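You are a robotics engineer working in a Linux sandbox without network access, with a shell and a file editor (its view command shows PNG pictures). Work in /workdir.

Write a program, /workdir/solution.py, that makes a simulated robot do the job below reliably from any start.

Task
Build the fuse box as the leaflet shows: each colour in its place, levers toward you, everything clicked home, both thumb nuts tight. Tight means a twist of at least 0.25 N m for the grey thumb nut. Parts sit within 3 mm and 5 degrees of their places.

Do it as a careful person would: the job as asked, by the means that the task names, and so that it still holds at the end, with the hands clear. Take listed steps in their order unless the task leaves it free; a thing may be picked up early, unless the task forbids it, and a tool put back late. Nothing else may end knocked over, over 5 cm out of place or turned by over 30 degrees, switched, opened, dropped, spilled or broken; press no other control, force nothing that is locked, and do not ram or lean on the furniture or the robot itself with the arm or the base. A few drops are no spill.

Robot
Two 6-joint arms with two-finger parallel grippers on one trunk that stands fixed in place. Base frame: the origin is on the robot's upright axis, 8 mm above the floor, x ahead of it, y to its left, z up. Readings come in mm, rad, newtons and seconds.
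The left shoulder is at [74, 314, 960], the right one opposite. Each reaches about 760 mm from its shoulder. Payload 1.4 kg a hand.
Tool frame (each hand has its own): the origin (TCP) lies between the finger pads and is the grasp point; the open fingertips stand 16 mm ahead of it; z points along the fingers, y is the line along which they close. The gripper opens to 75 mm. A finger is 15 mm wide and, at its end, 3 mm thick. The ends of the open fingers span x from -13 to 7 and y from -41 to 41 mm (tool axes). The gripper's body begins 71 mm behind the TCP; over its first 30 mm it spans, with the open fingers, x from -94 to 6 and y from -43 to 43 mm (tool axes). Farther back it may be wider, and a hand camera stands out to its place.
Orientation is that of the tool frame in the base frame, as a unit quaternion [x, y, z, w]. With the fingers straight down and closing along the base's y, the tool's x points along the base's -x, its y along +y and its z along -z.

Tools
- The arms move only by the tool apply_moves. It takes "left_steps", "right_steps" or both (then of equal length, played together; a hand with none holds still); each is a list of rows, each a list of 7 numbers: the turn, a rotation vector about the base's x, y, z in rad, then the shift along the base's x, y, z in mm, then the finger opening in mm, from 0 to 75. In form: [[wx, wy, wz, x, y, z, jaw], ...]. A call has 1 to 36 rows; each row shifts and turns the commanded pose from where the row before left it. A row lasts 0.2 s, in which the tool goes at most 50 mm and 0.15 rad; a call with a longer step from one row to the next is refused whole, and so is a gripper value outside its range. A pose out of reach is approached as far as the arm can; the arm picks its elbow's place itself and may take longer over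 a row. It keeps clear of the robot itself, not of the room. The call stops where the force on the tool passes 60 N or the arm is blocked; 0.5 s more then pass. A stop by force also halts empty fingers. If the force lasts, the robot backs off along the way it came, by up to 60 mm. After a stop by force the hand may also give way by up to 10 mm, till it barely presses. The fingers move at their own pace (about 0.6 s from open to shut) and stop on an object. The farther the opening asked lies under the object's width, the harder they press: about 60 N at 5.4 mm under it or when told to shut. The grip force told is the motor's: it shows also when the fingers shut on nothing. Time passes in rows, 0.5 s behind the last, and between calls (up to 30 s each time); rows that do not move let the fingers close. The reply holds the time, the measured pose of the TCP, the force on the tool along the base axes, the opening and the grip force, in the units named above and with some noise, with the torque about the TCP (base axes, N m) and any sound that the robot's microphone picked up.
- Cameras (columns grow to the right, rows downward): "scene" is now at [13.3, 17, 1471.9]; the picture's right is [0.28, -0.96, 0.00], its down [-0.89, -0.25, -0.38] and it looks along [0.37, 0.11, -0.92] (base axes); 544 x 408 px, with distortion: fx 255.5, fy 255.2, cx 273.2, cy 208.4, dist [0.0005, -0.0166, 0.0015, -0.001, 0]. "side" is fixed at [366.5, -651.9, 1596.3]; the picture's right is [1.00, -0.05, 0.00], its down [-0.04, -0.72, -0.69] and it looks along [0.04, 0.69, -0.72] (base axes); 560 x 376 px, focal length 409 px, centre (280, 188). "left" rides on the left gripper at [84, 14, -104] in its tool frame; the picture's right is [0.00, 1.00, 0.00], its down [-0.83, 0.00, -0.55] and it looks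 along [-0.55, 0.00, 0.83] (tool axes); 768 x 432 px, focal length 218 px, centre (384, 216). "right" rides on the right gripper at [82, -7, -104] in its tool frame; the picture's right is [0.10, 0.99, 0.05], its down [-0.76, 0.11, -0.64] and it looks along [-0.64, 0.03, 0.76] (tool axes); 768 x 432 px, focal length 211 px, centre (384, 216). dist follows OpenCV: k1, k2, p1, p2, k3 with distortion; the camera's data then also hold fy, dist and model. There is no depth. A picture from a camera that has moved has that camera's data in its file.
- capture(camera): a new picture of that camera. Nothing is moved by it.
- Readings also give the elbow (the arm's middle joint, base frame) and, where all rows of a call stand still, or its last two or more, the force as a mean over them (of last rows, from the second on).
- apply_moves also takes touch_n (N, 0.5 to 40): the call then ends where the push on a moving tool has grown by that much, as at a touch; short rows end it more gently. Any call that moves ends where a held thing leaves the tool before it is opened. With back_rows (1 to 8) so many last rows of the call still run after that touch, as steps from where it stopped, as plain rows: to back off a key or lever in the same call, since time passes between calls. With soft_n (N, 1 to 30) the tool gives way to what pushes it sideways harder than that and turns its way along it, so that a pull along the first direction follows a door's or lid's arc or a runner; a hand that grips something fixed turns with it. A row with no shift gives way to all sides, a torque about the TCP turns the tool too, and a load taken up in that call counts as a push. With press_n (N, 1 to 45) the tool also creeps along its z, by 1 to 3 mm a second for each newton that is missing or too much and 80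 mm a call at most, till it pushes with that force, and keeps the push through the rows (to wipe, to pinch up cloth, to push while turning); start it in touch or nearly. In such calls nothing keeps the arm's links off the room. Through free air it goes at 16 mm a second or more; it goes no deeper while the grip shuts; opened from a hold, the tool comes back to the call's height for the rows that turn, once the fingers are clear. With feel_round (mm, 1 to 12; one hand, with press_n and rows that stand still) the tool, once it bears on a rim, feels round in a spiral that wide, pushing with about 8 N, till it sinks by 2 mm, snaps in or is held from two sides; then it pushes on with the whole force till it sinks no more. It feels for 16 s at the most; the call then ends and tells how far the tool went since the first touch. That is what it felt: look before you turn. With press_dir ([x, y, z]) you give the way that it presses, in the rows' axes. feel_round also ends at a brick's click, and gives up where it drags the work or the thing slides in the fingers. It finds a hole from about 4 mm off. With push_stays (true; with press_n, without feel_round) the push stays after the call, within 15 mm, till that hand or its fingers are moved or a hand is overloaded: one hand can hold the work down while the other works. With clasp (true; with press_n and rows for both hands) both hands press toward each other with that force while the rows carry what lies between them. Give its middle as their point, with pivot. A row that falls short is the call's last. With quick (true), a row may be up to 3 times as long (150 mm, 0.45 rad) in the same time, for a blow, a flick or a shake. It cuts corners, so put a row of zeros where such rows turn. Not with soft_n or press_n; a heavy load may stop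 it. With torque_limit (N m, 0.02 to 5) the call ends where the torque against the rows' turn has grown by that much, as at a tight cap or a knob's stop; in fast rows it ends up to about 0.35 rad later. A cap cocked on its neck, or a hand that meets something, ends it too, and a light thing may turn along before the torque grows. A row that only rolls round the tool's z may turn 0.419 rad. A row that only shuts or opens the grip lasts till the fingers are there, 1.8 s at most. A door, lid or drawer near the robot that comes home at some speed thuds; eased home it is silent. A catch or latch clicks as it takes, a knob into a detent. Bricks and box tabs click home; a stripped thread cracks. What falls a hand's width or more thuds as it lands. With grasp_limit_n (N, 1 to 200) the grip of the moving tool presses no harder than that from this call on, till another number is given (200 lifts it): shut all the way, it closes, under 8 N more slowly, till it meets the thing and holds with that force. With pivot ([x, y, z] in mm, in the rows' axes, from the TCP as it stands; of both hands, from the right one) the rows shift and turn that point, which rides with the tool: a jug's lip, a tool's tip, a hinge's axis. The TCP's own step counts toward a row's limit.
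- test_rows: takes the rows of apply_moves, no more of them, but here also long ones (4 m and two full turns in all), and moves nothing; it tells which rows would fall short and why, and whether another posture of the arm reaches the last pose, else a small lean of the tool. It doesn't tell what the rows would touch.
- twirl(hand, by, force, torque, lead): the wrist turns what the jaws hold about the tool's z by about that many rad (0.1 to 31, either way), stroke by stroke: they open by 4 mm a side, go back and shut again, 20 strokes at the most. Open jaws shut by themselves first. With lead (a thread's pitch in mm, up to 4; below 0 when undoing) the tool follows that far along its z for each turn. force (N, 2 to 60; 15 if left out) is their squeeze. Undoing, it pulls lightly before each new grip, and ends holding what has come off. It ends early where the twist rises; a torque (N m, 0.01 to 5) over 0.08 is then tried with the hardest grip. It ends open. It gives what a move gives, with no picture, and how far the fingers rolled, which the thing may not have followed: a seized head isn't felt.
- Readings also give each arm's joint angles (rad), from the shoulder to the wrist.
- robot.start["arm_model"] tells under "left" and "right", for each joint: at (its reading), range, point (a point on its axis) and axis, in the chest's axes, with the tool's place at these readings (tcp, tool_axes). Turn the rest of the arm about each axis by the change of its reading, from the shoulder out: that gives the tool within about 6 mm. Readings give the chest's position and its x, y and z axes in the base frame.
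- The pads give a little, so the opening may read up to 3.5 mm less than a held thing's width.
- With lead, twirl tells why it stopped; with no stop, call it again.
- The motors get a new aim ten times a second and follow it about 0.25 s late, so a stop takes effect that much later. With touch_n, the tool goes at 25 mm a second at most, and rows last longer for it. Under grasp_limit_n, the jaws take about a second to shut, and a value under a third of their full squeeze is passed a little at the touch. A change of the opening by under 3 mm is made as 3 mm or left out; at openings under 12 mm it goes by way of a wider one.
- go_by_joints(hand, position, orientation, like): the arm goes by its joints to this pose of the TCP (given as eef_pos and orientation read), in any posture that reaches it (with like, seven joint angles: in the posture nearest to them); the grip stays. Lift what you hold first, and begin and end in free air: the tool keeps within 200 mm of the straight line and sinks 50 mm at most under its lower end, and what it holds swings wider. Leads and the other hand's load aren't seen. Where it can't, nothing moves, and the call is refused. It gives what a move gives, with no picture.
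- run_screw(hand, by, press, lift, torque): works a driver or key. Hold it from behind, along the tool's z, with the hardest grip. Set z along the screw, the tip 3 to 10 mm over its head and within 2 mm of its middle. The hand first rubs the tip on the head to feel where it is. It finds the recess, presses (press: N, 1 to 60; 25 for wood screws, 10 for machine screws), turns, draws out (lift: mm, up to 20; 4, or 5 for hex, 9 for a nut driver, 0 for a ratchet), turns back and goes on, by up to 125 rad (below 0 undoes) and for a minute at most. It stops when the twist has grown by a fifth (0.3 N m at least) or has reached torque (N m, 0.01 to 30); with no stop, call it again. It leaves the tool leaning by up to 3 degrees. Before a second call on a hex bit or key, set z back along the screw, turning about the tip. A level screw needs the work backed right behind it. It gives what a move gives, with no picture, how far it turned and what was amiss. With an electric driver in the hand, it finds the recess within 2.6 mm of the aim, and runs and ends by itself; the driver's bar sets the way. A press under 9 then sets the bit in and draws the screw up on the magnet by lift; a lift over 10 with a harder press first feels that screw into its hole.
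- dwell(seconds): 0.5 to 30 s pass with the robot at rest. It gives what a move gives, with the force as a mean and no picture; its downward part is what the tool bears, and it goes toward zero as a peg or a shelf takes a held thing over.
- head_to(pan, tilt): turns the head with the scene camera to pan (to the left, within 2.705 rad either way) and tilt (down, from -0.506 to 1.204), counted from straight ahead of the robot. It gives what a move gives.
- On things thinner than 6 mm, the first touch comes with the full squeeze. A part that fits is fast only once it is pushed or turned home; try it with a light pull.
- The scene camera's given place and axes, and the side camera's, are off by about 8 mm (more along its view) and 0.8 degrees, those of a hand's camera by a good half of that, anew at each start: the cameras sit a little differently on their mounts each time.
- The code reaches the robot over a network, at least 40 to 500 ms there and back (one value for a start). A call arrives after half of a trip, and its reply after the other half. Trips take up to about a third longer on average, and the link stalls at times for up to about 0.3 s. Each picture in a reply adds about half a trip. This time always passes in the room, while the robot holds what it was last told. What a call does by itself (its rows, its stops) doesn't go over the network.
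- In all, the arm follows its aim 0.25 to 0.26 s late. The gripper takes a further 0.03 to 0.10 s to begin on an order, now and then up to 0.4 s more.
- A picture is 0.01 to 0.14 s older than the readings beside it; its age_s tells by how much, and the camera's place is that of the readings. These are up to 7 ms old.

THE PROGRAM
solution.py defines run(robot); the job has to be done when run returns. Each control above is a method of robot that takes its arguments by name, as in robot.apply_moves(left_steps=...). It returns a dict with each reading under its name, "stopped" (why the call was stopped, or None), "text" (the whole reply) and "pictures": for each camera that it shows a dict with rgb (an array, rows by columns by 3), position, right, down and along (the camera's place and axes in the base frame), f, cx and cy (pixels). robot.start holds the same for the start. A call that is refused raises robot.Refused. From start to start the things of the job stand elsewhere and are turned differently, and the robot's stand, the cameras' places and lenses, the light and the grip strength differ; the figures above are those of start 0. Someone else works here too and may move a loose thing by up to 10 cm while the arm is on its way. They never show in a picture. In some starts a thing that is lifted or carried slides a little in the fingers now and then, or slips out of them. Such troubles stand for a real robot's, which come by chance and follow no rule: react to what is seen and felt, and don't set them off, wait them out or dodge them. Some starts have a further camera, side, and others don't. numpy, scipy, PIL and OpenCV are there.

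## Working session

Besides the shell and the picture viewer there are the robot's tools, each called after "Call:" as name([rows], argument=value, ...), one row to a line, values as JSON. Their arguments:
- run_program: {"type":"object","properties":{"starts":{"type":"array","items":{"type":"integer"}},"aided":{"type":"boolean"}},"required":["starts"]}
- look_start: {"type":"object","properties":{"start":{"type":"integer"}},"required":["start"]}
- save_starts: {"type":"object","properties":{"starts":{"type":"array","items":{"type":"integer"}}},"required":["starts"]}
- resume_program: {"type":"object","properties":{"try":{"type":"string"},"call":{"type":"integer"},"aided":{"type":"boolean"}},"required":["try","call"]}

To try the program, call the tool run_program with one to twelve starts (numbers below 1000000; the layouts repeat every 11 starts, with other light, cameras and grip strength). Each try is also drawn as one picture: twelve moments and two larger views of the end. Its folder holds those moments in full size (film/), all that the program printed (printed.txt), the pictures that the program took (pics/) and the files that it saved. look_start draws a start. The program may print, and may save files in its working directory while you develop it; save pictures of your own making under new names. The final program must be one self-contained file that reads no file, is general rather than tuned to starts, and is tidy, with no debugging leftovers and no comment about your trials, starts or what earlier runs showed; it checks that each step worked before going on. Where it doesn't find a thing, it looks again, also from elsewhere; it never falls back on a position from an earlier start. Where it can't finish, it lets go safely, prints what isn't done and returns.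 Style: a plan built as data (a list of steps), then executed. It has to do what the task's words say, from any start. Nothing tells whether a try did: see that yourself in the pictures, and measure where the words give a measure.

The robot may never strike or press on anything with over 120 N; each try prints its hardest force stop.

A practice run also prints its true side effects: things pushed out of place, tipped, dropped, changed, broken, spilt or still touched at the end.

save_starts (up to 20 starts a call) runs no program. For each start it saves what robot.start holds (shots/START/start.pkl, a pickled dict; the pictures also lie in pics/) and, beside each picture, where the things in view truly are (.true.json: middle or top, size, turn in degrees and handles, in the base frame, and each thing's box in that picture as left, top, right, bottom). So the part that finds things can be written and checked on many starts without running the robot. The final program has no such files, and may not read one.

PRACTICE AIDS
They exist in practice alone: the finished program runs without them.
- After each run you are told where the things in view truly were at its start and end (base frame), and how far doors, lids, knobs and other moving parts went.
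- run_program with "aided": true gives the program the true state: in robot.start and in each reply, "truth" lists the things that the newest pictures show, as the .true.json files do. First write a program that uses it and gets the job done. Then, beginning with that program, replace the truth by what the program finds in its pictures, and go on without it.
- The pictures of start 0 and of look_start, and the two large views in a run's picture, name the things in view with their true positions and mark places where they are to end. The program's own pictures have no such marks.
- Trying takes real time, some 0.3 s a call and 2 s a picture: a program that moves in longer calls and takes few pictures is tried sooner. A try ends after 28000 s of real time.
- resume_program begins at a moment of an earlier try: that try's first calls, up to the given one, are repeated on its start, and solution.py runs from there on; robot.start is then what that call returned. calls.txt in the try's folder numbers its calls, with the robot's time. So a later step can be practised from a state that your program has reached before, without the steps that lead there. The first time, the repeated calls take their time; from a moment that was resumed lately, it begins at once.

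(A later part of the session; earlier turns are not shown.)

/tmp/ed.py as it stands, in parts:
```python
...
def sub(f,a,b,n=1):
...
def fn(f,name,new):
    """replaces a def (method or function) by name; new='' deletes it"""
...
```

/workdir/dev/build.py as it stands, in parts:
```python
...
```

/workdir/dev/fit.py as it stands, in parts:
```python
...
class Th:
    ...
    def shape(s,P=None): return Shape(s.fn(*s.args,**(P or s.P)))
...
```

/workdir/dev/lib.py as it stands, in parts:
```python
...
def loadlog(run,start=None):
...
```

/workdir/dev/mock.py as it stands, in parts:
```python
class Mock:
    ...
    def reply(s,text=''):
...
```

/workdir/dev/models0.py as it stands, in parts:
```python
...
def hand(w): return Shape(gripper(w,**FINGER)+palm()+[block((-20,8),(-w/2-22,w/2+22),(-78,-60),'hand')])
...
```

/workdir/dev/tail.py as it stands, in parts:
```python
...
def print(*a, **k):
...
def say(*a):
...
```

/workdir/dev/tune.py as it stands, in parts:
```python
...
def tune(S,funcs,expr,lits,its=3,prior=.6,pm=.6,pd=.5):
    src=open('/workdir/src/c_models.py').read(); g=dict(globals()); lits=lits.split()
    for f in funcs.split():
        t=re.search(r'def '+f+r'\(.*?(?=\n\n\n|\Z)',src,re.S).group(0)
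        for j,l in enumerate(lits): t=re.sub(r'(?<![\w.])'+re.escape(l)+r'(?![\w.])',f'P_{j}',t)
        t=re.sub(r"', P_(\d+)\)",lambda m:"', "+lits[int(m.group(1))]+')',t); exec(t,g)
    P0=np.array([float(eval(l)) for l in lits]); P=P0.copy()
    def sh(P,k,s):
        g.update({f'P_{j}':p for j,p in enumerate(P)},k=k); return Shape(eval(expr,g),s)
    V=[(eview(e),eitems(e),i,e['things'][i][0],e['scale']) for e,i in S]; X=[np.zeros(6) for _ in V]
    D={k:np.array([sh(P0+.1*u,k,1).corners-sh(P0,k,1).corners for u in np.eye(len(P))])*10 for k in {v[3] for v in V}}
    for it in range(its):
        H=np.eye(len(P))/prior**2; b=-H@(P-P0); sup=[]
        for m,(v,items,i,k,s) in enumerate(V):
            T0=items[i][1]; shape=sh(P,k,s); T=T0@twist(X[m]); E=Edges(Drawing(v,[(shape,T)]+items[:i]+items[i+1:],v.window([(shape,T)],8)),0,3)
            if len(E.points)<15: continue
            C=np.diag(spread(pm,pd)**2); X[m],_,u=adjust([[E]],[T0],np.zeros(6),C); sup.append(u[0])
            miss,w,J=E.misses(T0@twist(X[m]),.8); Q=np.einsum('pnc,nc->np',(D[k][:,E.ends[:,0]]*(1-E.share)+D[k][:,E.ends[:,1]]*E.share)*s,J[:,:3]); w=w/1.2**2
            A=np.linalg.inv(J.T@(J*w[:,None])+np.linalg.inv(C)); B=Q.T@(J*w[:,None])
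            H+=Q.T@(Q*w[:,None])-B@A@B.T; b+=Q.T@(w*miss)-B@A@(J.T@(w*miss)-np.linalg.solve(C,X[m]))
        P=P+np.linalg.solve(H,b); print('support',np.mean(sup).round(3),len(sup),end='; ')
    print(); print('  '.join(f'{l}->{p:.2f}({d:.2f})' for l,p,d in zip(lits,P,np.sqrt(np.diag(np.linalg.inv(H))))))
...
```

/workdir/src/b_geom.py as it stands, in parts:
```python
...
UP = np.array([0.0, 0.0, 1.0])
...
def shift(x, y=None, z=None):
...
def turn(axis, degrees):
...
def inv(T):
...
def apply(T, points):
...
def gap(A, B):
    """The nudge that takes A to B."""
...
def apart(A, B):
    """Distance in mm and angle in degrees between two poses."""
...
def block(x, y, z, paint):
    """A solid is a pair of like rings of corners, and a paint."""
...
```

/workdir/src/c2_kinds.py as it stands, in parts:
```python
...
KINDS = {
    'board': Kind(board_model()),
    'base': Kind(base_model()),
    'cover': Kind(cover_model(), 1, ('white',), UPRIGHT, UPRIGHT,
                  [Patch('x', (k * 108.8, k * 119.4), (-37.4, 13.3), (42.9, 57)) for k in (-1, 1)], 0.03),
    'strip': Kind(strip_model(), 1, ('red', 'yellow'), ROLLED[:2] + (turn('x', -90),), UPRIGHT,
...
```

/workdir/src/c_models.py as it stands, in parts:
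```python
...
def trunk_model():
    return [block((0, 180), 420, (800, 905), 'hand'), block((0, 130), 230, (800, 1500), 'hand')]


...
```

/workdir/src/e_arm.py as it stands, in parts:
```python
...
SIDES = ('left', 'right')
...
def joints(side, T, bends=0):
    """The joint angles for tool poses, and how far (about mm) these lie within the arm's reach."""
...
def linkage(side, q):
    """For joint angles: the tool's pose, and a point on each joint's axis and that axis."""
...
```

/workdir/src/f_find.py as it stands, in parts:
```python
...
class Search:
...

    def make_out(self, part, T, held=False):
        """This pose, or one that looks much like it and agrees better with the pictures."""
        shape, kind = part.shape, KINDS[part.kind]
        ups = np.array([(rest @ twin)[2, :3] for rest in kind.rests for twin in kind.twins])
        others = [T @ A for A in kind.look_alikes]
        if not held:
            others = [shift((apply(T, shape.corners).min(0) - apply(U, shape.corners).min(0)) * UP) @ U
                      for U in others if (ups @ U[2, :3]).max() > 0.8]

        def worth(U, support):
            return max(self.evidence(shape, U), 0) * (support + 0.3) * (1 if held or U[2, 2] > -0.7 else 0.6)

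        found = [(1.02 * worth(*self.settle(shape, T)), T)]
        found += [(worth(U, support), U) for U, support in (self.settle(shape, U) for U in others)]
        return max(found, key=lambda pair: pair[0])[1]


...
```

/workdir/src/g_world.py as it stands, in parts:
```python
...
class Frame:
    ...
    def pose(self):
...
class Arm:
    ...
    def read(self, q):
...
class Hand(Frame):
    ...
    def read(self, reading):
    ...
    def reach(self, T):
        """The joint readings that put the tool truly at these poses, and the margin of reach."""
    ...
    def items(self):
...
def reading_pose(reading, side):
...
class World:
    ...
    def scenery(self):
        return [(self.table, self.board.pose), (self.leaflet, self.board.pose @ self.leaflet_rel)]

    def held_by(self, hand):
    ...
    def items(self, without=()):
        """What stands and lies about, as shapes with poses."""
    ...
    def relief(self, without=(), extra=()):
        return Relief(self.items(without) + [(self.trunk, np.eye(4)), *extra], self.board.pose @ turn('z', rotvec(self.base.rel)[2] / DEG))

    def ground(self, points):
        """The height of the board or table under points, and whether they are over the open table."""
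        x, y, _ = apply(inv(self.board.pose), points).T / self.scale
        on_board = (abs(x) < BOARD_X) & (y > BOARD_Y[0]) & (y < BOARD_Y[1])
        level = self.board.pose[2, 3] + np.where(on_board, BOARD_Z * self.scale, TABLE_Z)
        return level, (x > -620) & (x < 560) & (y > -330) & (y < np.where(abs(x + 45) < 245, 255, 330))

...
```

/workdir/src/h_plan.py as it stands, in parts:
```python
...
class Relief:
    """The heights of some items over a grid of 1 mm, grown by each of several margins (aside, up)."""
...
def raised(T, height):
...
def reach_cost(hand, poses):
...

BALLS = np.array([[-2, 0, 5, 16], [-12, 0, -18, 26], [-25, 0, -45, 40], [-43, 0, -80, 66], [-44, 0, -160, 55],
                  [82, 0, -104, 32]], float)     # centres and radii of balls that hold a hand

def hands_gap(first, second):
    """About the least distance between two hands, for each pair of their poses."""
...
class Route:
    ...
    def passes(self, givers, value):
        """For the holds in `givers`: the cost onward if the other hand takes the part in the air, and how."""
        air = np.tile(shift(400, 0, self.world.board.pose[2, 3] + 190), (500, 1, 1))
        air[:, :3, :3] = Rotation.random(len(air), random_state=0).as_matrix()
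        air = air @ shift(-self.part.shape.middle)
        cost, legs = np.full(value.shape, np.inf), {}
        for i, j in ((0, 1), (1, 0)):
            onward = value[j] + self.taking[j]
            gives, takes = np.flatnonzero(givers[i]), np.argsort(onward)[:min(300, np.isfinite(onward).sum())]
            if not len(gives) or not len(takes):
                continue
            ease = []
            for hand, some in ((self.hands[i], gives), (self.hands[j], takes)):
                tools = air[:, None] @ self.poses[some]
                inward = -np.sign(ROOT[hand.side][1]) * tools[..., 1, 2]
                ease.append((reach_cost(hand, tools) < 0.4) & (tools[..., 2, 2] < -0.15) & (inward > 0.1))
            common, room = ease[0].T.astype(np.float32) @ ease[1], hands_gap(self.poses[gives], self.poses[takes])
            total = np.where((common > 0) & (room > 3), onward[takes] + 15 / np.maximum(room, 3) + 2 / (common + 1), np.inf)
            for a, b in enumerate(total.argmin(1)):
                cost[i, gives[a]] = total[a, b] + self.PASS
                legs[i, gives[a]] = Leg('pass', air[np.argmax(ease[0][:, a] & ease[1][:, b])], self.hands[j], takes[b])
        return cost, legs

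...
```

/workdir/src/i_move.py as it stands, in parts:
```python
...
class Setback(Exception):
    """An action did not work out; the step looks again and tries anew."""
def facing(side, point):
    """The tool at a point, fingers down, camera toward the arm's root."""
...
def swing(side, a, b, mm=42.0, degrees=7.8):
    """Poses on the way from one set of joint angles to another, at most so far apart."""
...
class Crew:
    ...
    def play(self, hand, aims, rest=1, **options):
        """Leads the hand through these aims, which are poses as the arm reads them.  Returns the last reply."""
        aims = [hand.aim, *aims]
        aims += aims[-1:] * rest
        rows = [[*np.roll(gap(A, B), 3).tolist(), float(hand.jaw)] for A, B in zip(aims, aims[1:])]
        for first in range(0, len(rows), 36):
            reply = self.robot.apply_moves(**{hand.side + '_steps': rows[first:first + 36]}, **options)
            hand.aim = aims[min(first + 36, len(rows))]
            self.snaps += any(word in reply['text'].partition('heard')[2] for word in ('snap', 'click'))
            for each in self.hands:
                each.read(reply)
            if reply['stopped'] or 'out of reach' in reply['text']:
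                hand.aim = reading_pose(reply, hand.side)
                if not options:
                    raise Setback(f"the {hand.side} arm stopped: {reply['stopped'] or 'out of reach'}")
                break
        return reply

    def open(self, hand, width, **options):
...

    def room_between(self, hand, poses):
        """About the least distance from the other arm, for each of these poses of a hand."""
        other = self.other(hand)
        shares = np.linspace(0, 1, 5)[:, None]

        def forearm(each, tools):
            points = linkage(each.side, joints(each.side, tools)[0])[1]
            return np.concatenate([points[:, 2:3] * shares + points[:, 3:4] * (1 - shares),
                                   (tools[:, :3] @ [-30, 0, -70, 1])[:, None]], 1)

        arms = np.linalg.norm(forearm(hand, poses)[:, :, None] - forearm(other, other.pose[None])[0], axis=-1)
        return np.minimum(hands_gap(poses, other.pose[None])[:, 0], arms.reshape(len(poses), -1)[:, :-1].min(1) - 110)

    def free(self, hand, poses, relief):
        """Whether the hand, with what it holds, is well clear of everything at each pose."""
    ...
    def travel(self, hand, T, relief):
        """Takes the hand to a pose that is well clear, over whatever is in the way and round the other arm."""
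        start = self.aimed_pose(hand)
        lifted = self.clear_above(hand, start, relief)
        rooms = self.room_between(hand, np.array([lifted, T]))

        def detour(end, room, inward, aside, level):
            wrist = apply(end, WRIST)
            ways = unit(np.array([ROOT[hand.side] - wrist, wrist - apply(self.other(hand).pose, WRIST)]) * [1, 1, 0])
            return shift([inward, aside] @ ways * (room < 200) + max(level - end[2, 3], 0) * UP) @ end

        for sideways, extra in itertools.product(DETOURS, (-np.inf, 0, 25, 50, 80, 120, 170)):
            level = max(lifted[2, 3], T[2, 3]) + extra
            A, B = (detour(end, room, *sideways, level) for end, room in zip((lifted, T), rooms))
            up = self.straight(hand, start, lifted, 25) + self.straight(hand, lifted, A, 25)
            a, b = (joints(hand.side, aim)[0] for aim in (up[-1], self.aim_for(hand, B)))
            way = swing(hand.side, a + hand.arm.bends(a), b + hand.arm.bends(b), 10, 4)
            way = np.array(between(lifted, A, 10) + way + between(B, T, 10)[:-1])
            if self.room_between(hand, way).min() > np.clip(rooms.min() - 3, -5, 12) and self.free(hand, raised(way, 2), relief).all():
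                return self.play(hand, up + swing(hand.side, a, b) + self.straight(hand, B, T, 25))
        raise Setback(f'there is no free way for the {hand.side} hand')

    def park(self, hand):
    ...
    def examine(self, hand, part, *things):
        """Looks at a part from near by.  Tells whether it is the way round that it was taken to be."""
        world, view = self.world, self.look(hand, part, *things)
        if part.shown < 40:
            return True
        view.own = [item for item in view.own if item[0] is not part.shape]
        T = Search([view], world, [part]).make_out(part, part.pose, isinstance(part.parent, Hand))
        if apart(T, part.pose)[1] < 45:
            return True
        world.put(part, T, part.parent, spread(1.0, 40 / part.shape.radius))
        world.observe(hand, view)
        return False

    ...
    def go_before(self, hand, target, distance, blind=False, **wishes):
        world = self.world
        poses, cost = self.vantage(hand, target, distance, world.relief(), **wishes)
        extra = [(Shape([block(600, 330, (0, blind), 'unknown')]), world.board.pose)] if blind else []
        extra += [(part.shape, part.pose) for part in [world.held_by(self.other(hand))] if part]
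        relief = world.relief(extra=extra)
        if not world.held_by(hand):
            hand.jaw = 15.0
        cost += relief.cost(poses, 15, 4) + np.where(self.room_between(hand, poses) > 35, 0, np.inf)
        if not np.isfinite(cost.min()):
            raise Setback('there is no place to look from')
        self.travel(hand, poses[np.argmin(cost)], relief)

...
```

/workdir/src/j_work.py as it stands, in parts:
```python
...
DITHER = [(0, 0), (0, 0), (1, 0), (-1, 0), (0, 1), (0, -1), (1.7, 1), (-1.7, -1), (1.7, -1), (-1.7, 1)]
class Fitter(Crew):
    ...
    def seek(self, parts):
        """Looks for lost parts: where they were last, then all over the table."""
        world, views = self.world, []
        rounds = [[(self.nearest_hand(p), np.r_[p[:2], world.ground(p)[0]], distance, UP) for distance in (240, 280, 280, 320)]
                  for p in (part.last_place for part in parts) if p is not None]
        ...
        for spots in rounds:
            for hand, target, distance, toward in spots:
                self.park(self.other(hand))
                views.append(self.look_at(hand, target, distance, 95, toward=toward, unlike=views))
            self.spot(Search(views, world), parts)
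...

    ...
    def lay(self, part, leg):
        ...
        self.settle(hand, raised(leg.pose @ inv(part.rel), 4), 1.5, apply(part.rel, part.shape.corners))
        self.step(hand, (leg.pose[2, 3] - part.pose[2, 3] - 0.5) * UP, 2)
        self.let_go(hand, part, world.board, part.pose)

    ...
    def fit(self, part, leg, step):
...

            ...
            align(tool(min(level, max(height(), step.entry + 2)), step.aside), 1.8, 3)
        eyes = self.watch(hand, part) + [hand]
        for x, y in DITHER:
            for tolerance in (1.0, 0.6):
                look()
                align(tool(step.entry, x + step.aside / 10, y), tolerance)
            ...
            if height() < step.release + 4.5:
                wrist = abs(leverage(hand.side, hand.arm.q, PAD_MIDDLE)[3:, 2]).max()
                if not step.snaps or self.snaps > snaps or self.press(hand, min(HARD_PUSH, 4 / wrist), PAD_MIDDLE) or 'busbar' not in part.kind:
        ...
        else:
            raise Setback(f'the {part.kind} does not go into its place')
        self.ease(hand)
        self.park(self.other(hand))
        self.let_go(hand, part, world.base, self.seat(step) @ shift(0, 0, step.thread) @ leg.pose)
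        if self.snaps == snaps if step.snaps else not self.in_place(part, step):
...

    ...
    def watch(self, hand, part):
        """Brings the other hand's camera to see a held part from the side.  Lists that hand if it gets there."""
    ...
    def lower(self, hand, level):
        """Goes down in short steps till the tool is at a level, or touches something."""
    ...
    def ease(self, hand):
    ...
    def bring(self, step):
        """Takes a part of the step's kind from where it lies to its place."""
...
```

View /workdir/v/a.png

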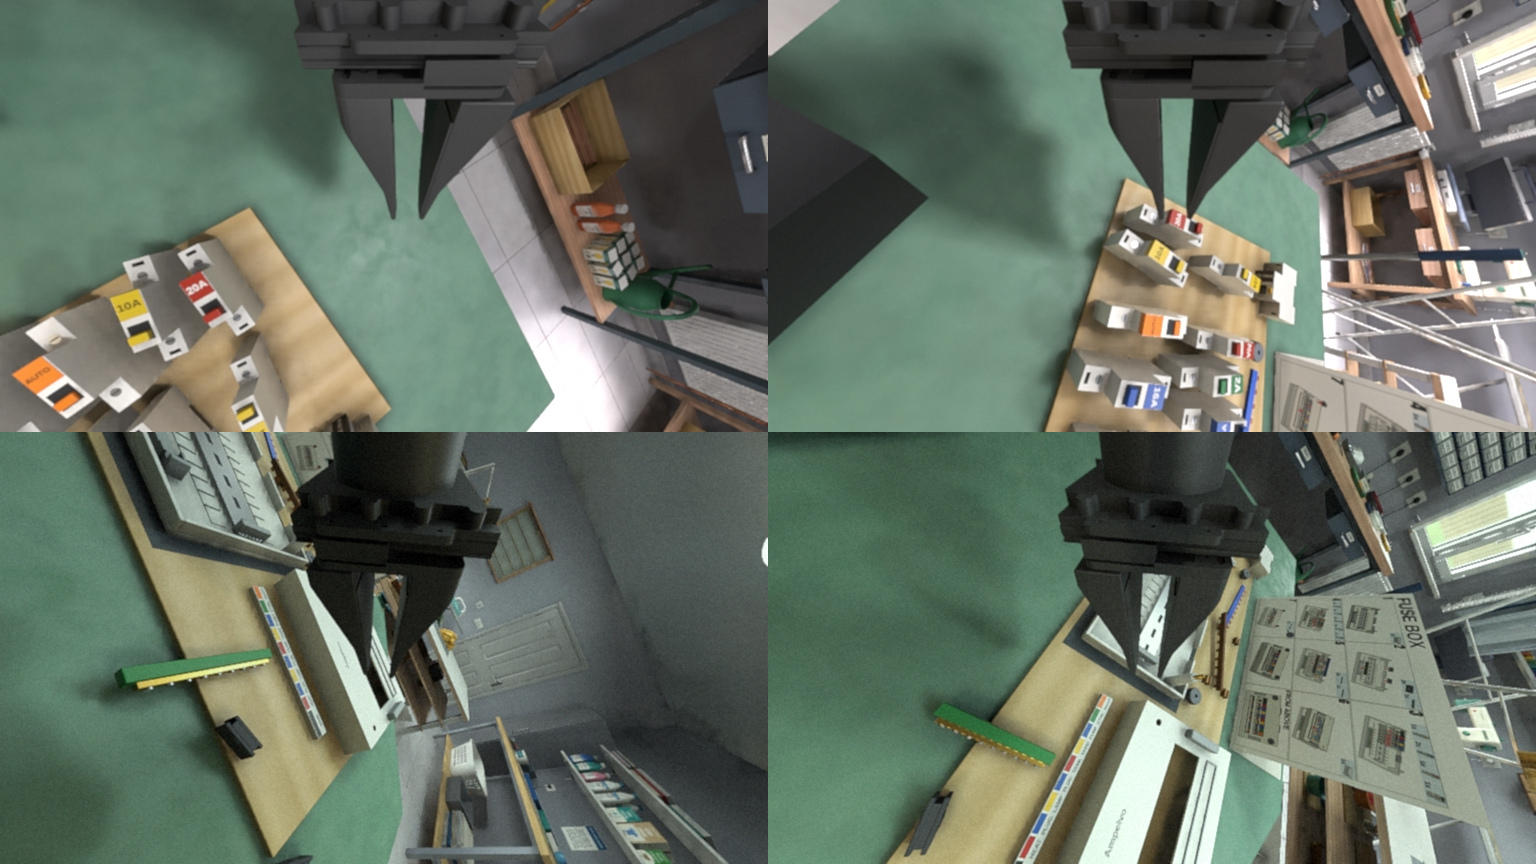

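```bash
cd /workdir && cat > /tmp/e.py <<'EOF'
exec(open('/workdir/dev/ed.py').read())
sub('c_models',"[block((0, 180), 420, (800, 905), 'hand'), block((0, 130), 230, (800, 1500), 'hand')]","[block((-200, 180), 420, (700, 905), 'unknown'), block((0, 130), 230, (800, 1500), 'unknown')]")
sub('g_world',"return [(self.table, self.board.pose), (self.leaflet","return [(self.trunk, np.eye(4)), (self.table, self.board.pose), (self.leaflet")
sub('g_world',"Relief(self.items(without) + [(self.trunk, np.eye(4)), *extra],","Relief([*self.items(without), *extra],")
sub('g_world',"(x > -620) & (x < 560) & (y > -330) &","(x > -620) & (x < 560) & (points[..., 0] > 200) &")
fn('i_move','room_between','''    def room_between(self, hand, poses, other_pose=None):
        """About the least distance from the other arm, for each of these poses of a hand."""
        other = self.other(hand)
        other_pose = other.pose if other_pose is None else other_pose
        return least_gap(arm_balls(hand.side, poses), arm_balls(other.side, other_pose[None]))[:, 0]
''')
fn('h_plan','hands_gap','''def hand_balls(poses):
    return [(poses[:, :3] @ [x, y, z, 1], radius) for x, y, z, radius in BALLS]


def arm_balls(side, poses):
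    points = linkage(side, joints(side, poses)[0])[1]
    return hand_balls(poses) + [(points[:, 2] + k / 5 * (points[:, 3] - points[:, 2]), radius)
                                for k, radius in enumerate((75, 55, 50, 50, 60, 78))]


def least_gap(first, second):
    """The least distance between two sets of balls, for each pair of their poses."""
    return np.min([cdist(a, b) - r - s for a, r in first for b, s in second], axis=0)
''')
sub('h_plan',"            common, room = ease[0].T.astype(np.float32) @ ease[1], hands_gap(self.poses[gives], self.poses[takes])\n","            common = ease[0].T.astype(np.float32) @ ease[1]\n            room = least_gap(hand_balls(self.poses[gives]), hand_balls(self.poses[takes]))\n")
EOF
python3 /tmp/e.py; grep -n "self.ground(\|world.ground(" src/*.py | grep "\[1\]" | cut -c1-140; ./q "
def room(r): return float(least_gap(arm_balls('left',reading_pose(r,'left')[None]),arm_balls('right',reading_pose(r,'right')[None]))[0,0].round())
for d in sorted(glob.glob('runs/01[0-5]_start*')):
    run,st=int(d[5:8]),int(d.split('start')[1].split('_')[0]); L=loadlog(run,st)
    R=[(room(e['r']),e['n']) for e in L if e['name']=='apply_moves']
    if R: print(run,st,min(R),[(room(e['r']),e['n']) for e in L if e['name']=='apply_moves' and ('other arm' in e['r']['text'] or 'z of: [0.0, 0.0]' in e['r']['text'])][:6])
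"
```

```text
src/f_find.py:143:            pixels = pixels[self.ground(spots)[1] & (np.linalg.norm(spots - view.pose[:3, 3], axis=1) < 900)]
src/f_find.py:155:            poses.append(T[self.ground(T[:, :3, 3])[1]])
10 4 (175.0, 193) []
11 4 (96.0, 451) [(401.0, 320), (389.0, 322), (390.0, 323), (390.0, 324), (391.0, 325), (392.0, 326)]
11 9 (182.0, 339) []
12 4 (328.0, 27) []
12 7 (289.0, 8) []
13 2 (214.0, 208) []
13 6 (254.0, 295) []
13 8 (17.0, 138) []
14 2 (-7.0, 92) []
14 8 (19.0, 140) []
15 0 (275.0, 27) []
15 1 (42.0, 78) []
15 3 (278.0, 8) []
15 6 (19.0, 75) [(19.0, 75), (20.0, 77), (20.0, 78), (20.0, 79), (20.0, 80), (20.0, 81)]
15 8 (8.0, 313) [(8.0, 314)]
```

```bash
cd /workdir && cat > exp/room.py <<'EOF'
def experiment(F):
    rng=np.random.default_rng(int(F.robot.start['left_eef_pos'][0]*10)); Lh,Rh=F.hands; out=[]
    def rand(hand,c,s):
        while True:
            T=facing(hand.side,c+rng.normal(size=3)*s)@turn('x',rng.uniform(-60,60))@turn('y',-rng.uniform(-15,65))@turn('z',rng.uniform(-110,110))
            if np.isfinite(reach_cost(hand,T[None])[0]) and hand.reach(T)[1]>12: return T
    for k in range(10):
        A,B=(Rh,Lh) if k%2 else (Lh,Rh)
        F.park(B)
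        while True:
            T=rand(A,np.array([400,0,930]),[40,50,30])
            if F.free(A,[T],F.world.relief())[0]: break
        try: F.travel(A,T,F.world.relief())
        except Setback: continue
        TA=A.aim; n=0
        while n<30:
            U=rand(B,TA[:3,3]+[0,0,-20],[90,90,80] if n%2 else [40,40,40])
            way=np.array(swing(B.side,joints(B.side,B.aim)[0],joints(B.side,U)[0],3,1.5))
            room=least_gap(arm_balls(B.side,way),arm_balls(A.side,TA[None]))[:,0]
            if room.min()>-25 or room[0]<80: continue
            i,j=np.argmax(room<60),np.argmax(room<-25); j=min(j+10,len(way)-1)
            idx=np.r_[np.linspace(0,i,6)[1:-1],np.linspace(i,j,32)].astype(int); aims=[B.aim]+list(way[idx])
            rows=[[*np.roll(gap(a,b),3).tolist(),15.] for a,b in zip(aims,aims[1:])]
            try: r=F.robot.test_rows(**{B.side+'_steps':rows})
            except F.robot.Refused as e: say(str(e)[:200]); n+=1; continue
            out.append((A.side,TA,np.array(aims[1:]),r['text'])); n+=1
    pickle.dump(out,open('room.pkl','wb')); say(len(out),out[0][3][:600])
EOF
python3 dev/build.py room
```

```text
124224
```

Call:
run_program(starts=[11], aided=true)

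```text
start 11: the program ran to its end; ended at 359 s after 360 calls; force stops 0; side effects: none; picture: runs/016_start11/film.png
truly, at the start (base frame, mm): cable grommet middle [435.0, -151.0, 750.0], turned 117.0 degrees; cable grommet middle [461.0, -268.0, 741.0], turned -26.0 degrees; brown comb busbar middle [597.0, 217.0, 753.0], turned 118.0 degrees; blue comb busbar middle [587.0, 359.0, 744.0], turned 92.0 degrees; fuse box cover middle [619.0, -78.0, 770.0], turned 101.0 degrees; green earth bar middle [427.0, -87.0, 747.0], turned 10.0 degrees; residual current switch middle [570.0, 560.0, 758.0], turned 60.0 degrees; twenty amp breaker middle [334.0, 525.0, 776.0], turned 100.0 degrees; sixteen amp breaker middle [385.0, 324.0, 776.0], turned 95.0 degrees; ten amp breaker middle [444.0, 520.0, 776.0], turned -90.0 degrees; sixteen amp breaker middle [354.0, 379.0, 776.0], turned -81.0 degrees; twenty amp breaker middle [457.0, 445.0, 776.0], turned -77.0 degrees; ten amp breaker middle [330.0, 482.0, 776.0], turned 88.0 degrees; sixteen amp breaker middle [469.0, 375.0, 776.0], turned 102.0 degrees; two amp breaker middle [450.0, 409.0, 775.0], turned -73.0 degrees; night rate contactor middle [352.0, 430.0, 775.0], turned 106.0 degrees
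truly, at the end (base frame, mm): cable grommet middle [461.0, -268.0, 741.0], turned -26.0 degrees; brown comb busbar middle [597.0, 217.0, 753.0], turned 118.0 degrees; blue comb busbar middle [587.0, 359.0, 744.0], turned 92.0 degrees; fuse box cover middle [619.0, -78.0, 770.0], turned 101.0 degrees; green earth bar middle [427.0, -87.0, 747.0], turned 10.0 degrees; residual current switch middle [570.0, 560.0, 758.0], turned 60.0 degrees; twenty amp breaker middle [334.0, 525.0, 776.0], turned 100.0 degrees; sixteen amp breaker middle [385.0, 324.0, 776.0], turned 95.0 degrees; ten amp breaker middle [444.0, 520.0, 776.0], turned -90.0 degrees; sixteen amp breaker middle [354.0, 379.0, 776.0], turned -81.0 degrees; twenty amp breaker middle [457.0, 445.0, 776.0], turned -77.0 degrees; ten amp breaker middle [330.0, 482.0, 776.0], turned 88.0 degrees; sixteen amp breaker middle [469.0, 375.0, 776.0], turned 102.0 degrees; two amp breaker middle [450.0, 409.0, 775.0], turned -73.0 degrees; night rate contactor middle [352.0, 430.0, 775.0], turned 106.0 degrees; circuit name strip middle [503.0, -85.0, 746.0], turned 103.0 degrees
300 every row is in reach
calls 361 cpu 60
```

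```bash
cd /workdir && head -1 runs/016_start11/trace.txt; ./q "
import re,collections
O=pickle.load(open('runs/016_start11/room.pkl','rb'))
C=collections.Counter(re.sub(r'[-\d\.]+(, )?','',o[3])[:130] for o in O)
for k,v in C.most_common(6): print(v,k)
print([o[3] for o in O if 'other arm' in o[3]][0][:700])
"
```

```text
missing [] scale 1.002
151 every row is in reach
76 left hand would fall short: row  (row : the arm would meet the other arm; short by  mm and  rad; no clear posture reaches the last
68 right hand would fall short: row  (row : the arm would meet the other arm; short by  mm and  rad; no clear posture reaches the las
3 left hand would fall short: row  (row : the arm would meet the other arm; short by  mm and  rad; another posture of the arm reache
2 right hand would fall short: row  (row : the arm would meet the other arm; short by  mm and  rad; another posture of the arm reach
right hand would fall short: row 35, 36 (row 35: the arm would meet the other arm; short by 3.0 mm and 0.0 rad; no clear posture reaches the last pose from here; it does with the tool turned by [0.052, 0.157, 0.192] rad about the base axes)
```

```bash
cd /workdir && cat > /tmp/fr.py <<'EOF'
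exec(open('/workdir/dev/lib.py').read())
import re
from scipy.optimize import least_squares
O=pickle.load(open('runs/016_start11/room.pkl','rb'))
hit,free=[],[]
for side,TA,aims,text in O:
    m=re.search(r'\(row (\d+): the arm would meet',text)
    pair=lambda T:(TA,T) if side=='left' else (T,TA)
    k=int(m.group(1))-1 if m else len(aims)+1
    if m: hit.append(pair(aims[k-1]))
    free+=[pair(T) for T in aims[max(k-14,4):max(k-2,4):3]]
L=loadlog(15,6); hit+=[tuple(reading_pose(L[91]['r'],s) for s in SIDES)]*3
def frames(P):
    out=[]
    for i,s in enumerate(SIDES):
        T=np.array([p[i] for p in P]); pts=linkage(s,joints(s,T)[0])[1]; out.append((T,pts))
    return out
H,Fr=frames(hit),frames(free); print(len(hit),len(free))
def balls(T,pts,x):
    B=x[:nb*3].reshape(nb,3); c=[T[:,:3]@[a,0,b,1] for a,b,r in B]+[pts[:,2]+k/5*(pts[:,3]-pts[:,2]) for k in range(6)]
    return np.stack(c,1),np.r_[B[:,2],x[nb*3:]]
def room(D,x,who=False):
    (a,r),(b,s)=[balls(*d,x) for d in D]; g=(np.linalg.norm(a[:,:,None]-b[:,None],axis=-1)-r[:,None]-s).reshape(len(a),-1)
    return (g.min(1),[divmod(int(k),len(r)) for k in g.argmin(1)]) if who else g.min(1)
B0=np.vstack([BALLS[:,[0,2,3]],[30,-125,15]]); nb=len(B0); x0=np.r_[B0.ravel(),75,55,50,50,60,78]
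g,w=room(H,x0,True); print(np.percentile(g,[0,10,50,90,100]).round(),g[-1],w[-1]); print([(round(a),b) for a,b in sorted(zip(g,w))[-12:]])
def res(x):
    h=room(H,x); return np.r_[np.where(h>0,3*h,h),np.minimum(room(Fr,x),0)*.3,(x-x0)*.15]
x=least_squares(res,x0).x; print(x[:nb*3].reshape(nb,3).round(),x[nb*3:].round())
g,w=room(H,x,True); print(np.percentile(g,[0,10,50,90,100]).round(),g[-1],w[-1],np.percentile(room(Fr,x),[0,1,10]).round())
EOF
python3 /tmp/fr.py
```

```text
152 1198
[-49. -40. -21.   1.  20.] 19.722267132572227 (11, 3)
[(7, (12, 3)), (7, (12, 12)), (7, (12, 3)), (8, (3, 3)), (9, (12, 12)), (10, (12, 12)), (13, (4, 3)), (13, (12, 4)), (15, (3, 12)), (20, (11, 3)), (20, (11, 3)), (20, (11, 3))]
[[   2.  -13.   17.]
 [  -9.  -23.   15.]
 [ -18.  -54.   21.]
 [ -35.  -90.   60.]
 [ -41. -159.   66.]
 [  73. -106.   15.]
 [  30. -125.   14.]] [75. 55. 50. 50. 82. 78.]
[-39. -26. -12.   5.  29.] 9.28632005473758 (11, 3) [-25. -18.  -7.]
```

```bash
cd /workdir && cat > /tmp/e.py <<'EOF'
exec(open('/workdir/dev/ed.py').read())
sub('h_plan',"""[[-2, 0, 5, 16], [-12, 0, -18, 26], [-25, 0, -45, 40], [-43, 0, -80, 66], [-44, 0, -160, 55],
                  [82, 0, -104, 32]]""","""[[-2, 0, 5, 16], [-10, 0, -20, 23], [-20, 0, -50, 33], [-38, 0, -86, 69], [-42, 0, -160, 66],
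                  [80, 0, -105, 28]]""")
sub('h_plan',"(75, 55, 50, 50, 60, 78)","(75, 55, 50, 58, 78, 82)")
EOF
python3 /tmp/e.py; sed -i '/^def res/,$d' /tmp/fr.py; python3 /tmp/fr.py
```

```text
152 1198
[-49. -39. -23.  -3.  20.] 19.71579761353115 (11, 3)
[(1, (12, 4)), (2, (4, 3)), (4, (3, 3)), (5, (12, 3)), (5, (3, 4)), (7, (12, 12)), (7, (3, 4)), (10, (4, 3)), (10, (4, 12)), (20, (11, 3)), (20, (11, 3)), (20, (11, 3))]
```

```bash
cd /workdir && cat > /tmp/e.py <<'EOF'
exec(open('/workdir/dev/ed.py').read())
sub('i_move',"np.clip(rooms.min() - 3, -5, 12) and self.free(hand, raised(way, 2), relief).all():","enough and self.free(hand, raised(way, 2), relief).all():")
sub('i_move',"        rooms = self.room_between(hand, np.array([lifted, T]))\n","        rooms = self.room_between(hand, np.array([lifted, T]))\n        enough = min(rooms[0] - 3, max(rooms[1] - 3, -5), 12)\n")
fn('i_move','room_between','''    def room_between(self, hand, poses, sunk=0.0):
        """About the least distance from the other arm, even if that sinks so far, for each of these poses of a hand."""
        other = self.other(hand)
        others = np.array([other.pose, raised(other.pose, -sunk)])
        return least_gap(arm_balls(hand.side, poses), arm_balls(other.side, others)).min(1)
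''')
sub('i_move',"np.where(self.room_between(hand, poses) > 35, 0, np.inf)","np.where(self.room_between(hand, poses, 25) > 30, 0, np.inf)")
sub('i_move',"""            if reply['stopped'] or 'out of reach' in reply['text']:
                hand.aim = reading_pose(reply, hand.side)
                if not options:
                    raise Setback(f"the {hand.side} arm stopped: {reply['stopped'] or 'out of reach'}")
""","""            reached = reading_pose(reply, hand.side)
            if reply['stopped'] or 'out of reach' in reply['text'] or apart(reached, hand.aim)[0] > 10 + 2.5 * abs(hand.force[2]):
                hand.aim = reached
                if not options:
                    raise Setback(f"the {hand.side} arm {reply['stopped'] or 'fell short'}")
""")
sub('j_work',"        self.step(hand, (leg.pose[2, 3] - part.pose[2, 3] - 0.5) * UP, 2)\n","        self.lower(hand, (leg.pose @ inv(part.rel))[2, 3] - 0.7)\n        self.ease(hand)\n")
sub('f_find',"    def make_out(self, part, T, held=False):","    def make_out(self, part, T):")
sub('f_find',"""        shape, kind = part.shape, KINDS[part.kind]
""","""        shape, kind, held = part.shape, KINDS[part.kind], isinstance(part.parent, Hand)
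""")
sub('f_find',"""        if not held:
            others = [shift(""","""        if held:
            def misfit(U):
                return abs(np.ptp(apply(inv(part.parent.pose) @ U, shape.corners)[:, 1]) - part.parent.width)

            others = [U for U in others if misfit(U) < misfit(T) + 1.5]
        else:
            others = [shift(""")
sub('f_find',"found = [(1.02 * worth(","found = [((1.1 if held else 1.02) * worth(")
sub('i_move',"make_out(part, part.pose, isinstance(part.parent, Hand))","make_out(part, part.pose)")
sub('j_work',"""        eyes = self.watch(hand, part) + [hand]
        for x, y in DITHER:
""","""        for x, y in DITHER:
            eyes = self.watch(hand, part) + [hand]
""")
sub('j_work',"""                wrist = abs(""","""                self.park(self.other(hand))
                wrist = abs(""")
sub('j_work',"""        self.ease(hand)
        self.park(self.other(hand))
""","""        self.ease(hand)
""")
EOF
python3 /tmp/e.py; cat >> dev/tail.py <<'EOF'
def layout(F):
    T=[t for e in F.robot.log for t in e['r'].get('truth',[]) if 'cover' in t['name']]
    C={0:(619,-78),1:(624,-45),3:(555,-375),6:(665,-181),8:(601,-93)}
    return min(C,key=lambda k:np.linalg.norm(np.array(T[0]['centre'][:2])-C[k]))
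EOF
cat > exp/mix.py <<'EOF'
def experiment(F):
    for step in PLAN if layout(F) in (6,8) else PLAN[:3]+PLAN[15:]:
        if not F.bring(step):
            say('failed', step.kind, F.robot.n)
            if any(F.world.held_by(h) for h in F.hands): break
EOF
(timeout 500 python3 dev/runmock.py 0 6 14_8 > /tmp/m8.txt 2>&1 & timeout 500 python3 dev/runmock.py 13 17 13_6 > /tmp/m6.txt 2>&1; wait); grep -v "off \[" /tmp/m8.txt /tmp/m6.txt -h| cut -c1-120; python3 dev/build.py mix
```

```text
[0] grommet pick c1.3 l at[0,0,8] yy z[-0.3,0.0,-1.0] sl0 lean15
[0] grommet fit c0.0
[0] grommet pick c1.5 l at[0,0,8] yy z[0.3,0.0,-1.0] sl0 lean38
[0] grommet fit c0.0
[0] earth bar pick c17.9 r at[-41,0,8] yz z[0.3,1.0,0.0] sl0 lean15
[0] earth bar hand_over c0.0 l at[15,0,7] yy z[0.0,0.0,-1.0] sl0.0 lean41
[0] earth bar fit c0.5
[0] switch pick c3.1 l at[0,0,62] yy z[-0.7,0.0,-0.7] sl0 lean44
[0] switch fit c0.0
[0] red pick c2.2 l at[6,0,57] yy z[-0.3,0.0,-1.0] sl0 lean15
[0] red fit c0.0
[0] blue pick c2.0 l at[6,0,54] yy z[-0.3,0.0,-1.0] sl0 lean15
[0] blue fit c0.0
start 14_8 calls 143 pics 79 time 36
[0] blue busbar pick c17.0 l at[48,0,10] yy z[-0.3,0.0,-1.0] sl-20 lean15
[0] blue busbar fit c0.0
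[0] brown busbar pick c12.6 l at[0,0,7] yy z[0.0,0.0,-1.0] sl-20 lean1
[0] brown busbar fit c0.0
[0] cover pick c24.2 r at[118,-12,55] yx z[0.0,-0.7,-0.7] sl0 lean45
[0] cover hand_over c0.0 l at[-118,-12,51] yx z[0.0,-0.0,-1.0] sl0.0 lean29
[0] cover fit c0.2
[0] strip pick c7.7 r at[-30,0,11] yy z[-0.5,0.0,-0.9] sl0 lean30
[0] strip fit c0.0
start 13_6 calls 98 pics 55 time 34
123510
```

Call:
run_program(starts=[6,8,0,1,3], aided=true)

```text
start 6: the program ran to its end; ended at 1728 s after 1058 calls; force stops 0; side effects: fb neutral is still touched; picture: runs/017_start6/film.png
truly, at the start (base frame, mm): cable grommet middle [470.0, -217.0, 750.0], turned 25.0 degrees; cable grommet middle [501.0, -328.0, 750.0], turned -145.0 degrees; brown comb busbar middle [641.0, 88.0, 754.0], turned 93.0 degrees; blue comb busbar middle [682.0, 110.0, 756.0], turned -79.0 degrees; fuse box cover middle [665.0, -181.0, 771.0], turned 99.0 degrees; green earth bar middle [465.0, -131.0, 749.0], turned -58.0 degrees; residual current switch middle [601.0, 426.0, 759.0], turned -17.0 degrees; twenty amp breaker middle [366.0, 446.0, 778.0], turned 104.0 degrees; sixteen amp breaker middle [418.0, 238.0, 777.0], turned -115.0 degrees; ten amp breaker middle [522.0, 362.0, 777.0], turned 82.0 degrees; sixteen amp breaker middle [515.0, 255.0, 777.0], turned 110.0 degrees; twenty amp breaker middle [464.0, 405.0, 778.0], turned -82.0 degrees; ten amp breaker middle [512.0, 315.0, 777.0], turned 101.0 degrees; sixteen amp breaker middle [412.0, 290.0, 777.0], turned -87.0 degrees; two amp breaker middle [387.0, 333.0, 776.0], turned 120.0 degrees; night rate contactor middle [345.0, 373.0, 750.0], turned -173.0 degrees
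truly, at the end (base frame, mm): cable grommet middle [577.0, 131.0, 758.0], turned -80.0 degrees; cable grommet middle [593.0, 43.0, 758.0], turned -80.0 degrees; brown comb busbar middle [641.0, 89.0, 754.0], turned 93.0 degrees; blue comb busbar middle [542.0, 80.0, 808.0], turned -79.0 degrees; fuse box cover middle [665.0, -181.0, 771.0], turned 99.0 degrees; green earth bar middle [442.0, 61.0, 769.0], turned 100.0 degrees; residual current switch middle [490.0, 152.0, 788.0], turned -79.0 degrees; twenty amp breaker middle [494.0, 125.0, 788.0], turned -80.0 degrees; sixteen amp breaker middle [504.0, 72.0, 787.0], turned -80.0 degrees; ten amp breaker middle [501.0, 90.0, 787.0], turned -80.0 degrees; sixteen amp breaker middle [514.0, 19.0, 787.0], turned -80.0 degrees; twenty amp breaker middle [507.0, 55.0, 788.0], turned -79.0 degrees; ten amp breaker middle [510.0, 37.0, 787.0], turned -80.0 degrees; sixteen amp breaker middle [498.0, 107.0, 787.0], turned -80.0 degrees; two amp breaker middle [517.0, 2.0, 786.0], turned -80.0 degrees; night rate contactor middle [520.0, -16.0, 786.0], turned -80.0 degrees
failed blue busbar 1059
calls 1059 cpu 151

start 8: the program ran to its end; ended at 574 s after 290 calls; force stops 0; side effects: fb way2 is still touched; picture: runs/017_start8/film.png
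truly, at the start (base frame, mm): cable grommet middle [409.0, -84.0, 762.0], turned -88.0 degrees; cable grommet middle [382.0, -140.0, 759.0], turned 176.0 degrees; brown comb busbar middle [595.0, 280.0, 763.0], turned -97.0 degrees; blue comb busbar middle [644.0, 245.0, 768.0], turned -84.0 degrees; fuse box cover middle [601.0, -93.0, 783.0], turned -86.0 degrees; green earth bar middle [397.0, 6.0, 759.0], turned -89.0 degrees; residual current switch middle [462.0, 648.0, 771.0], turned 119.0 degrees; twenty amp breaker middle [514.0, 451.0, 789.0], turned -73.0 degrees; sixteen amp breaker middle [388.0, 408.0, 789.0], turned -92.0 degrees; ten amp breaker middle [360.0, 593.0, 788.0], turned -102.0 degrees; sixteen amp breaker middle [385.0, 495.0, 789.0], turned -100.0 degrees; twenty amp breaker middle [486.0, 503.0, 789.0], turned -84.0 degrees; ten amp breaker middle [376.0, 447.0, 788.0], turned 96.0 degrees; sixteen amp breaker middle [365.0, 544.0, 789.0], turned -80.0 degrees; two amp breaker middle [518.0, 398.0, 788.0], turned 109.0 degrees; night rate contactor middle [499.0, 556.0, 787.0], turned -89.0 degrees
truly, at the end (base frame, mm): cable grommet middle [536.0, 277.0, 770.0], turned -84.0 degrees; cable grommet middle [545.0, 189.0, 770.0], turned 97.0 degrees; brown comb busbar middle [595.0, 280.0, 763.0], turned -97.0 degrees; blue comb busbar middle [644.0, 245.0, 768.0], turned -84.0 degrees; fuse box cover middle [601.0, -93.0, 783.0], turned -86.0 degrees; green earth bar middle [398.0, 217.0, 781.0], turned 96.0 degrees; residual current switch middle [450.0, 303.0, 799.0], turned -84.0 degrees; twenty amp breaker middle [514.0, 451.0, 789.0], turned -73.0 degrees; sixteen amp breaker middle [455.0, 259.0, 800.0], turned -84.0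 degrees; ten amp breaker middle [360.0, 593.0, 788.0], turned -102.0 degrees; sixteen amp breaker middle [385.0, 495.0, 789.0], turned -100.0 degrees; twenty amp breaker middle [453.0, 277.0, 799.0], turned -84.0 degrees; ten amp breaker middle [376.0, 447.0, 788.0], turned 96.0 degrees; sixteen amp breaker middle [365.0, 544.0, 789.0], turned -80.0 degrees; two amp breaker middle [518.0, 398.0, 788.0], turned 109.0 degrees; night rate contactor middle [499.0, 556.0, 787.0], turned -89.0 degrees
failed blue 291
calls 291 cpu 93

start 0: the program ran to its end; ended at 644 s after 432 calls; force stops 0; side effects: fb strip is still touched; picture: runs/017_start0/film.png
truly, at the start (base frame, mm): cable grommet middle [435.0, -151.0, 750.0], turned 117.0 degrees; cable grommet middle [461.0, -268.0, 741.0], turned -26.0 degrees; brown comb busbar middle [597.0, 217.0, 753.0], turned 118.0 degrees; blue comb busbar middle [587.0, 359.0, 744.0], turned 92.0 degrees; fuse box cover middle [619.0, -78.0, 770.0], turned 101.0 degrees; green earth bar middle [427.0, -87.0, 747.0], turned 10.0 degrees; residual current switch middle [570.0, 560.0, 758.0], turned 60.0 degrees; twenty amp breaker middle [334.0, 525.0, 776.0], turned 100.0 degrees; sixteen amp breaker middle [385.0, 324.0, 776.0], turned 95.0 degrees; ten amp breaker middle [444.0, 520.0, 776.0], turned -90.0 degrees; sixteen amp breaker middle [354.0, 379.0, 776.0], turned -81.0 degrees; twenty amp breaker middle [457.0, 445.0, 776.0], turned -77.0 degrees; ten amp breaker middle [330.0, 482.0, 776.0], turned 88.0 degrees; sixteen amp breaker middle [469.0, 375.0, 776.0], turned 102.0 degrees; two amp breaker middle [450.0, 409.0, 775.0], turned -73.0 degrees; night rate contactor middle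 [352.0, 430.0, 775.0], turned 106.0 degrees
truly, at the end (base frame, mm): cable grommet middle [532.0, 239.0, 757.0], turned -77.0 degrees; cable grommet middle [550.0, 154.0, 757.0], turned 103.0 degrees; brown comb busbar middle [590.0, 213.0, 744.0], turned 120.0 degrees; blue comb busbar middle [587.0, 359.0, 744.0], turned 92.0 degrees; fuse box cover middle [464.0, 178.0, 796.0], turned -77.0 degrees; green earth bar middle [403.0, 166.0, 768.0], turned 102.0 degrees; residual current switch middle [570.0, 560.0, 758.0], turned 9.0 degrees; twenty amp breaker middle [334.0, 525.0, 776.0], turned 100.0 degrees; sixteen amp breaker middle [385.0, 324.0, 776.0], turned 95.0 degrees; ten amp breaker middle [444.0, 520.0, 776.0], turned -90.0 degrees; sixteen amp breaker middle [354.0, 379.0, 776.0], turned -81.0 degrees; twenty amp breaker middle [457.0, 445.0, 776.0], turned -77.0 degrees; ten amp breaker middle [330.0, 482.0, 776.0], turned 88.0 degrees; sixteen amp breaker middle [469.0, 375.0, 776.0], turned 102.0 degrees; two amp breaker middle [450.0, 409.0, 775.0], turned -73.0 degrees; night rate contactor middle [352.0, 430.0, 775.0], turned 106.0 degrees
failed strip 433
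calls 433 cpu 108

start 1: the program ran to its end; ended at 698 s after 433 calls; force stops 0; side effects: fb nut2 is still touched; picture: runs/017_start1/film.png
truly, at the start (base frame, mm): cable grommet middle [428.0, -105.0, 751.0], turned 107.0 degrees; cable grommet middle [538.0, -176.0, 751.0], turned -116.0 degrees; brown comb busbar middle [645.0, 428.0, 736.0], turned 101.0 degrees; blue comb busbar middle [648.0, 246.0, 757.0], turned 104.0 degrees; fuse box cover middle [624.0, -45.0, 772.0], turned 97.0 degrees; green earth bar middle [417.0, 7.0, 750.0], turned -86.0 degrees; residual current switch middle [491.0, 668.0, 760.0], turned 128.0 degrees; twenty amp breaker middle [361.0, 394.0, 778.0], turned 109.0 degrees; sixteen amp breaker middle [465.0, 421.0, 778.0], turned -61.0 degrees; ten amp breaker middle [461.0, 466.0, 777.0], turned 107.0 degrees; sixteen amp breaker middle [348.0, 498.0, 778.0], turned -97.0 degrees; twenty amp breaker middle [485.0, 513.0, 778.0], turned 98.0 degrees; ten amp breaker middle [464.0, 554.0, 777.0], turned 108.0 degrees; sixteen amp breaker middle [357.0, 449.0, 778.0], turned -80.0 degrees; two amp breaker middle [345.0, 584.0, 777.0], turned 47.0 degrees; night rate contactor middle [280.0, 528.0, 749.0], turned -170.0 degrees
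truly, at the end (base frame, mm): cable grommet middle [528.0, 288.0, 759.0], turned -80.0 degrees; brown comb busbar middle [645.0, 428.0, 736.0], turned 101.0 degrees; blue comb busbar middle [650.0, 246.0, 755.0], turned 105.0 degrees; fuse box cover middle [455.0, 230.0, 798.0], turned -80.0 degrees; green earth bar middle [393.0, 218.0, 770.0], turned -80.0 degrees; residual current switch middle [491.0, 668.0, 760.0], turned 128.0 degrees; twenty amp breaker middle [361.0, 394.0, 778.0], turned 109.0 degrees; sixteen amp breaker middle [465.0, 421.0, 778.0], turned -61.0 degrees; ten amp breaker middle [461.0, 466.0, 777.0], turned 107.0 degrees; sixteen amp breaker middle [348.0, 498.0, 778.0], turned -97.0 degrees; twenty amp breaker middle [485.0, 513.0, 778.0], turned 98.0 degrees; ten amp breaker middle [464.0, 554.0, 777.0], turned 108.0 degrees; sixteen amp breaker middle [357.0, 449.0, 778.0], turned -80.0 degrees; two amp breaker middle [345.0, 584.0, 777.0], turned 47.0 degrees; night rate contactor middle [279.0, 528.0, 749.0], turned -170.0 degrees; circuit name strip middle [409.0, 221.0, 817.0], turned -80.0 degrees
failed nut 434
calls 434 cpu 110

start 3: the program ran to its end; ended at 530 s after 325 calls; force stops 0; side effects: none; picture: runs/017_start3/film.png
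truly, at the start (base frame, mm): cable grommet middle [361.0, -408.0, 751.0], turned -108.0 degrees; cable grommet middle [482.0, -541.0, 743.0], turned 160.0 degrees; brown comb busbar middle [634.0, -120.0, 757.0], turned -100.0 degrees; blue comb busbar middle [657.0, -143.0, 746.0], turned 80.0 degrees; fuse box cover middle [555.0, -375.0, 771.0], turned 79.0 degrees; green earth bar middle [374.0, -330.0, 749.0], turned 168.0 degrees; residual current switch middle [740.0, 267.0, 760.0], turned 111.0 degrees; twenty amp breaker middle [592.0, 111.0, 777.0], turned -88.0 degrees; sixteen amp breaker middle [502.0, 209.0, 777.0], turned 97.0 degrees; ten amp breaker middle [510.0, 291.0, 776.0], turned -107.0 degrees; sixteen amp breaker middle [499.0, 175.0, 777.0], turned -86.0 degrees; twenty amp breaker middle [598.0, 161.0, 777.0], turned 68.0 degrees; ten amp breaker middle [503.0, 136.0, 776.0], turned -80.0 degrees; sixteen amp breaker middle [482.0, 60.0, 777.0], turned -112.0 degrees; two amp breaker middle [609.0, 55.0, 776.0], turned -69.0 degrees; night rate contactor middle [616.0, 221.0, 775.0], turned 98.0 degrees
truly, at the end (base frame, mm): cable grommet middle [591.0, -71.0, 759.0], turned -100.0 degrees; cable grommet middle [576.0, -153.0, 759.0], turned -100.0 degrees; brown comb busbar middle [634.0, -120.0, 757.0], turned -100.0 degrees; blue comb busbar middle [657.0, -143.0, 746.0], turned 80.0 degrees; fuse box cover middle [507.0, -98.0, 796.0], turned -100.0 degrees; green earth bar middle [449.0, -88.0, 769.0], turned 80.0 degrees; residual current switch middle [740.0, 267.0, 760.0], turned 116.0 degrees; twenty amp breaker middle [592.0, 111.0, 777.0], turned -88.0 degrees; sixteen amp breaker middle [502.0, 209.0, 777.0],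 turned 97.0 degrees; ten amp breaker middle [510.0, 291.0, 776.0], turned -107.0 degrees; sixteen amp breaker middle [499.0, 174.0, 777.0], turned -86.0 degrees; twenty amp breaker middle [598.0, 161.0, 777.0], turned 68.0 degrees; ten amp breaker middle [503.0, 135.0, 776.0], turned -80.0 degrees; sixteen amp breaker middle [482.0, 60.0, 777.0], turned -112.0 degrees; two amp breaker middle [609.0, 55.0, 776.0], turned -69.0 degrees; night rate contactor middle [616.0, 221.0, 775.0], turned 98.0 degrees
failed nut 326
failed nut 326
calls 326 cpu 90
```

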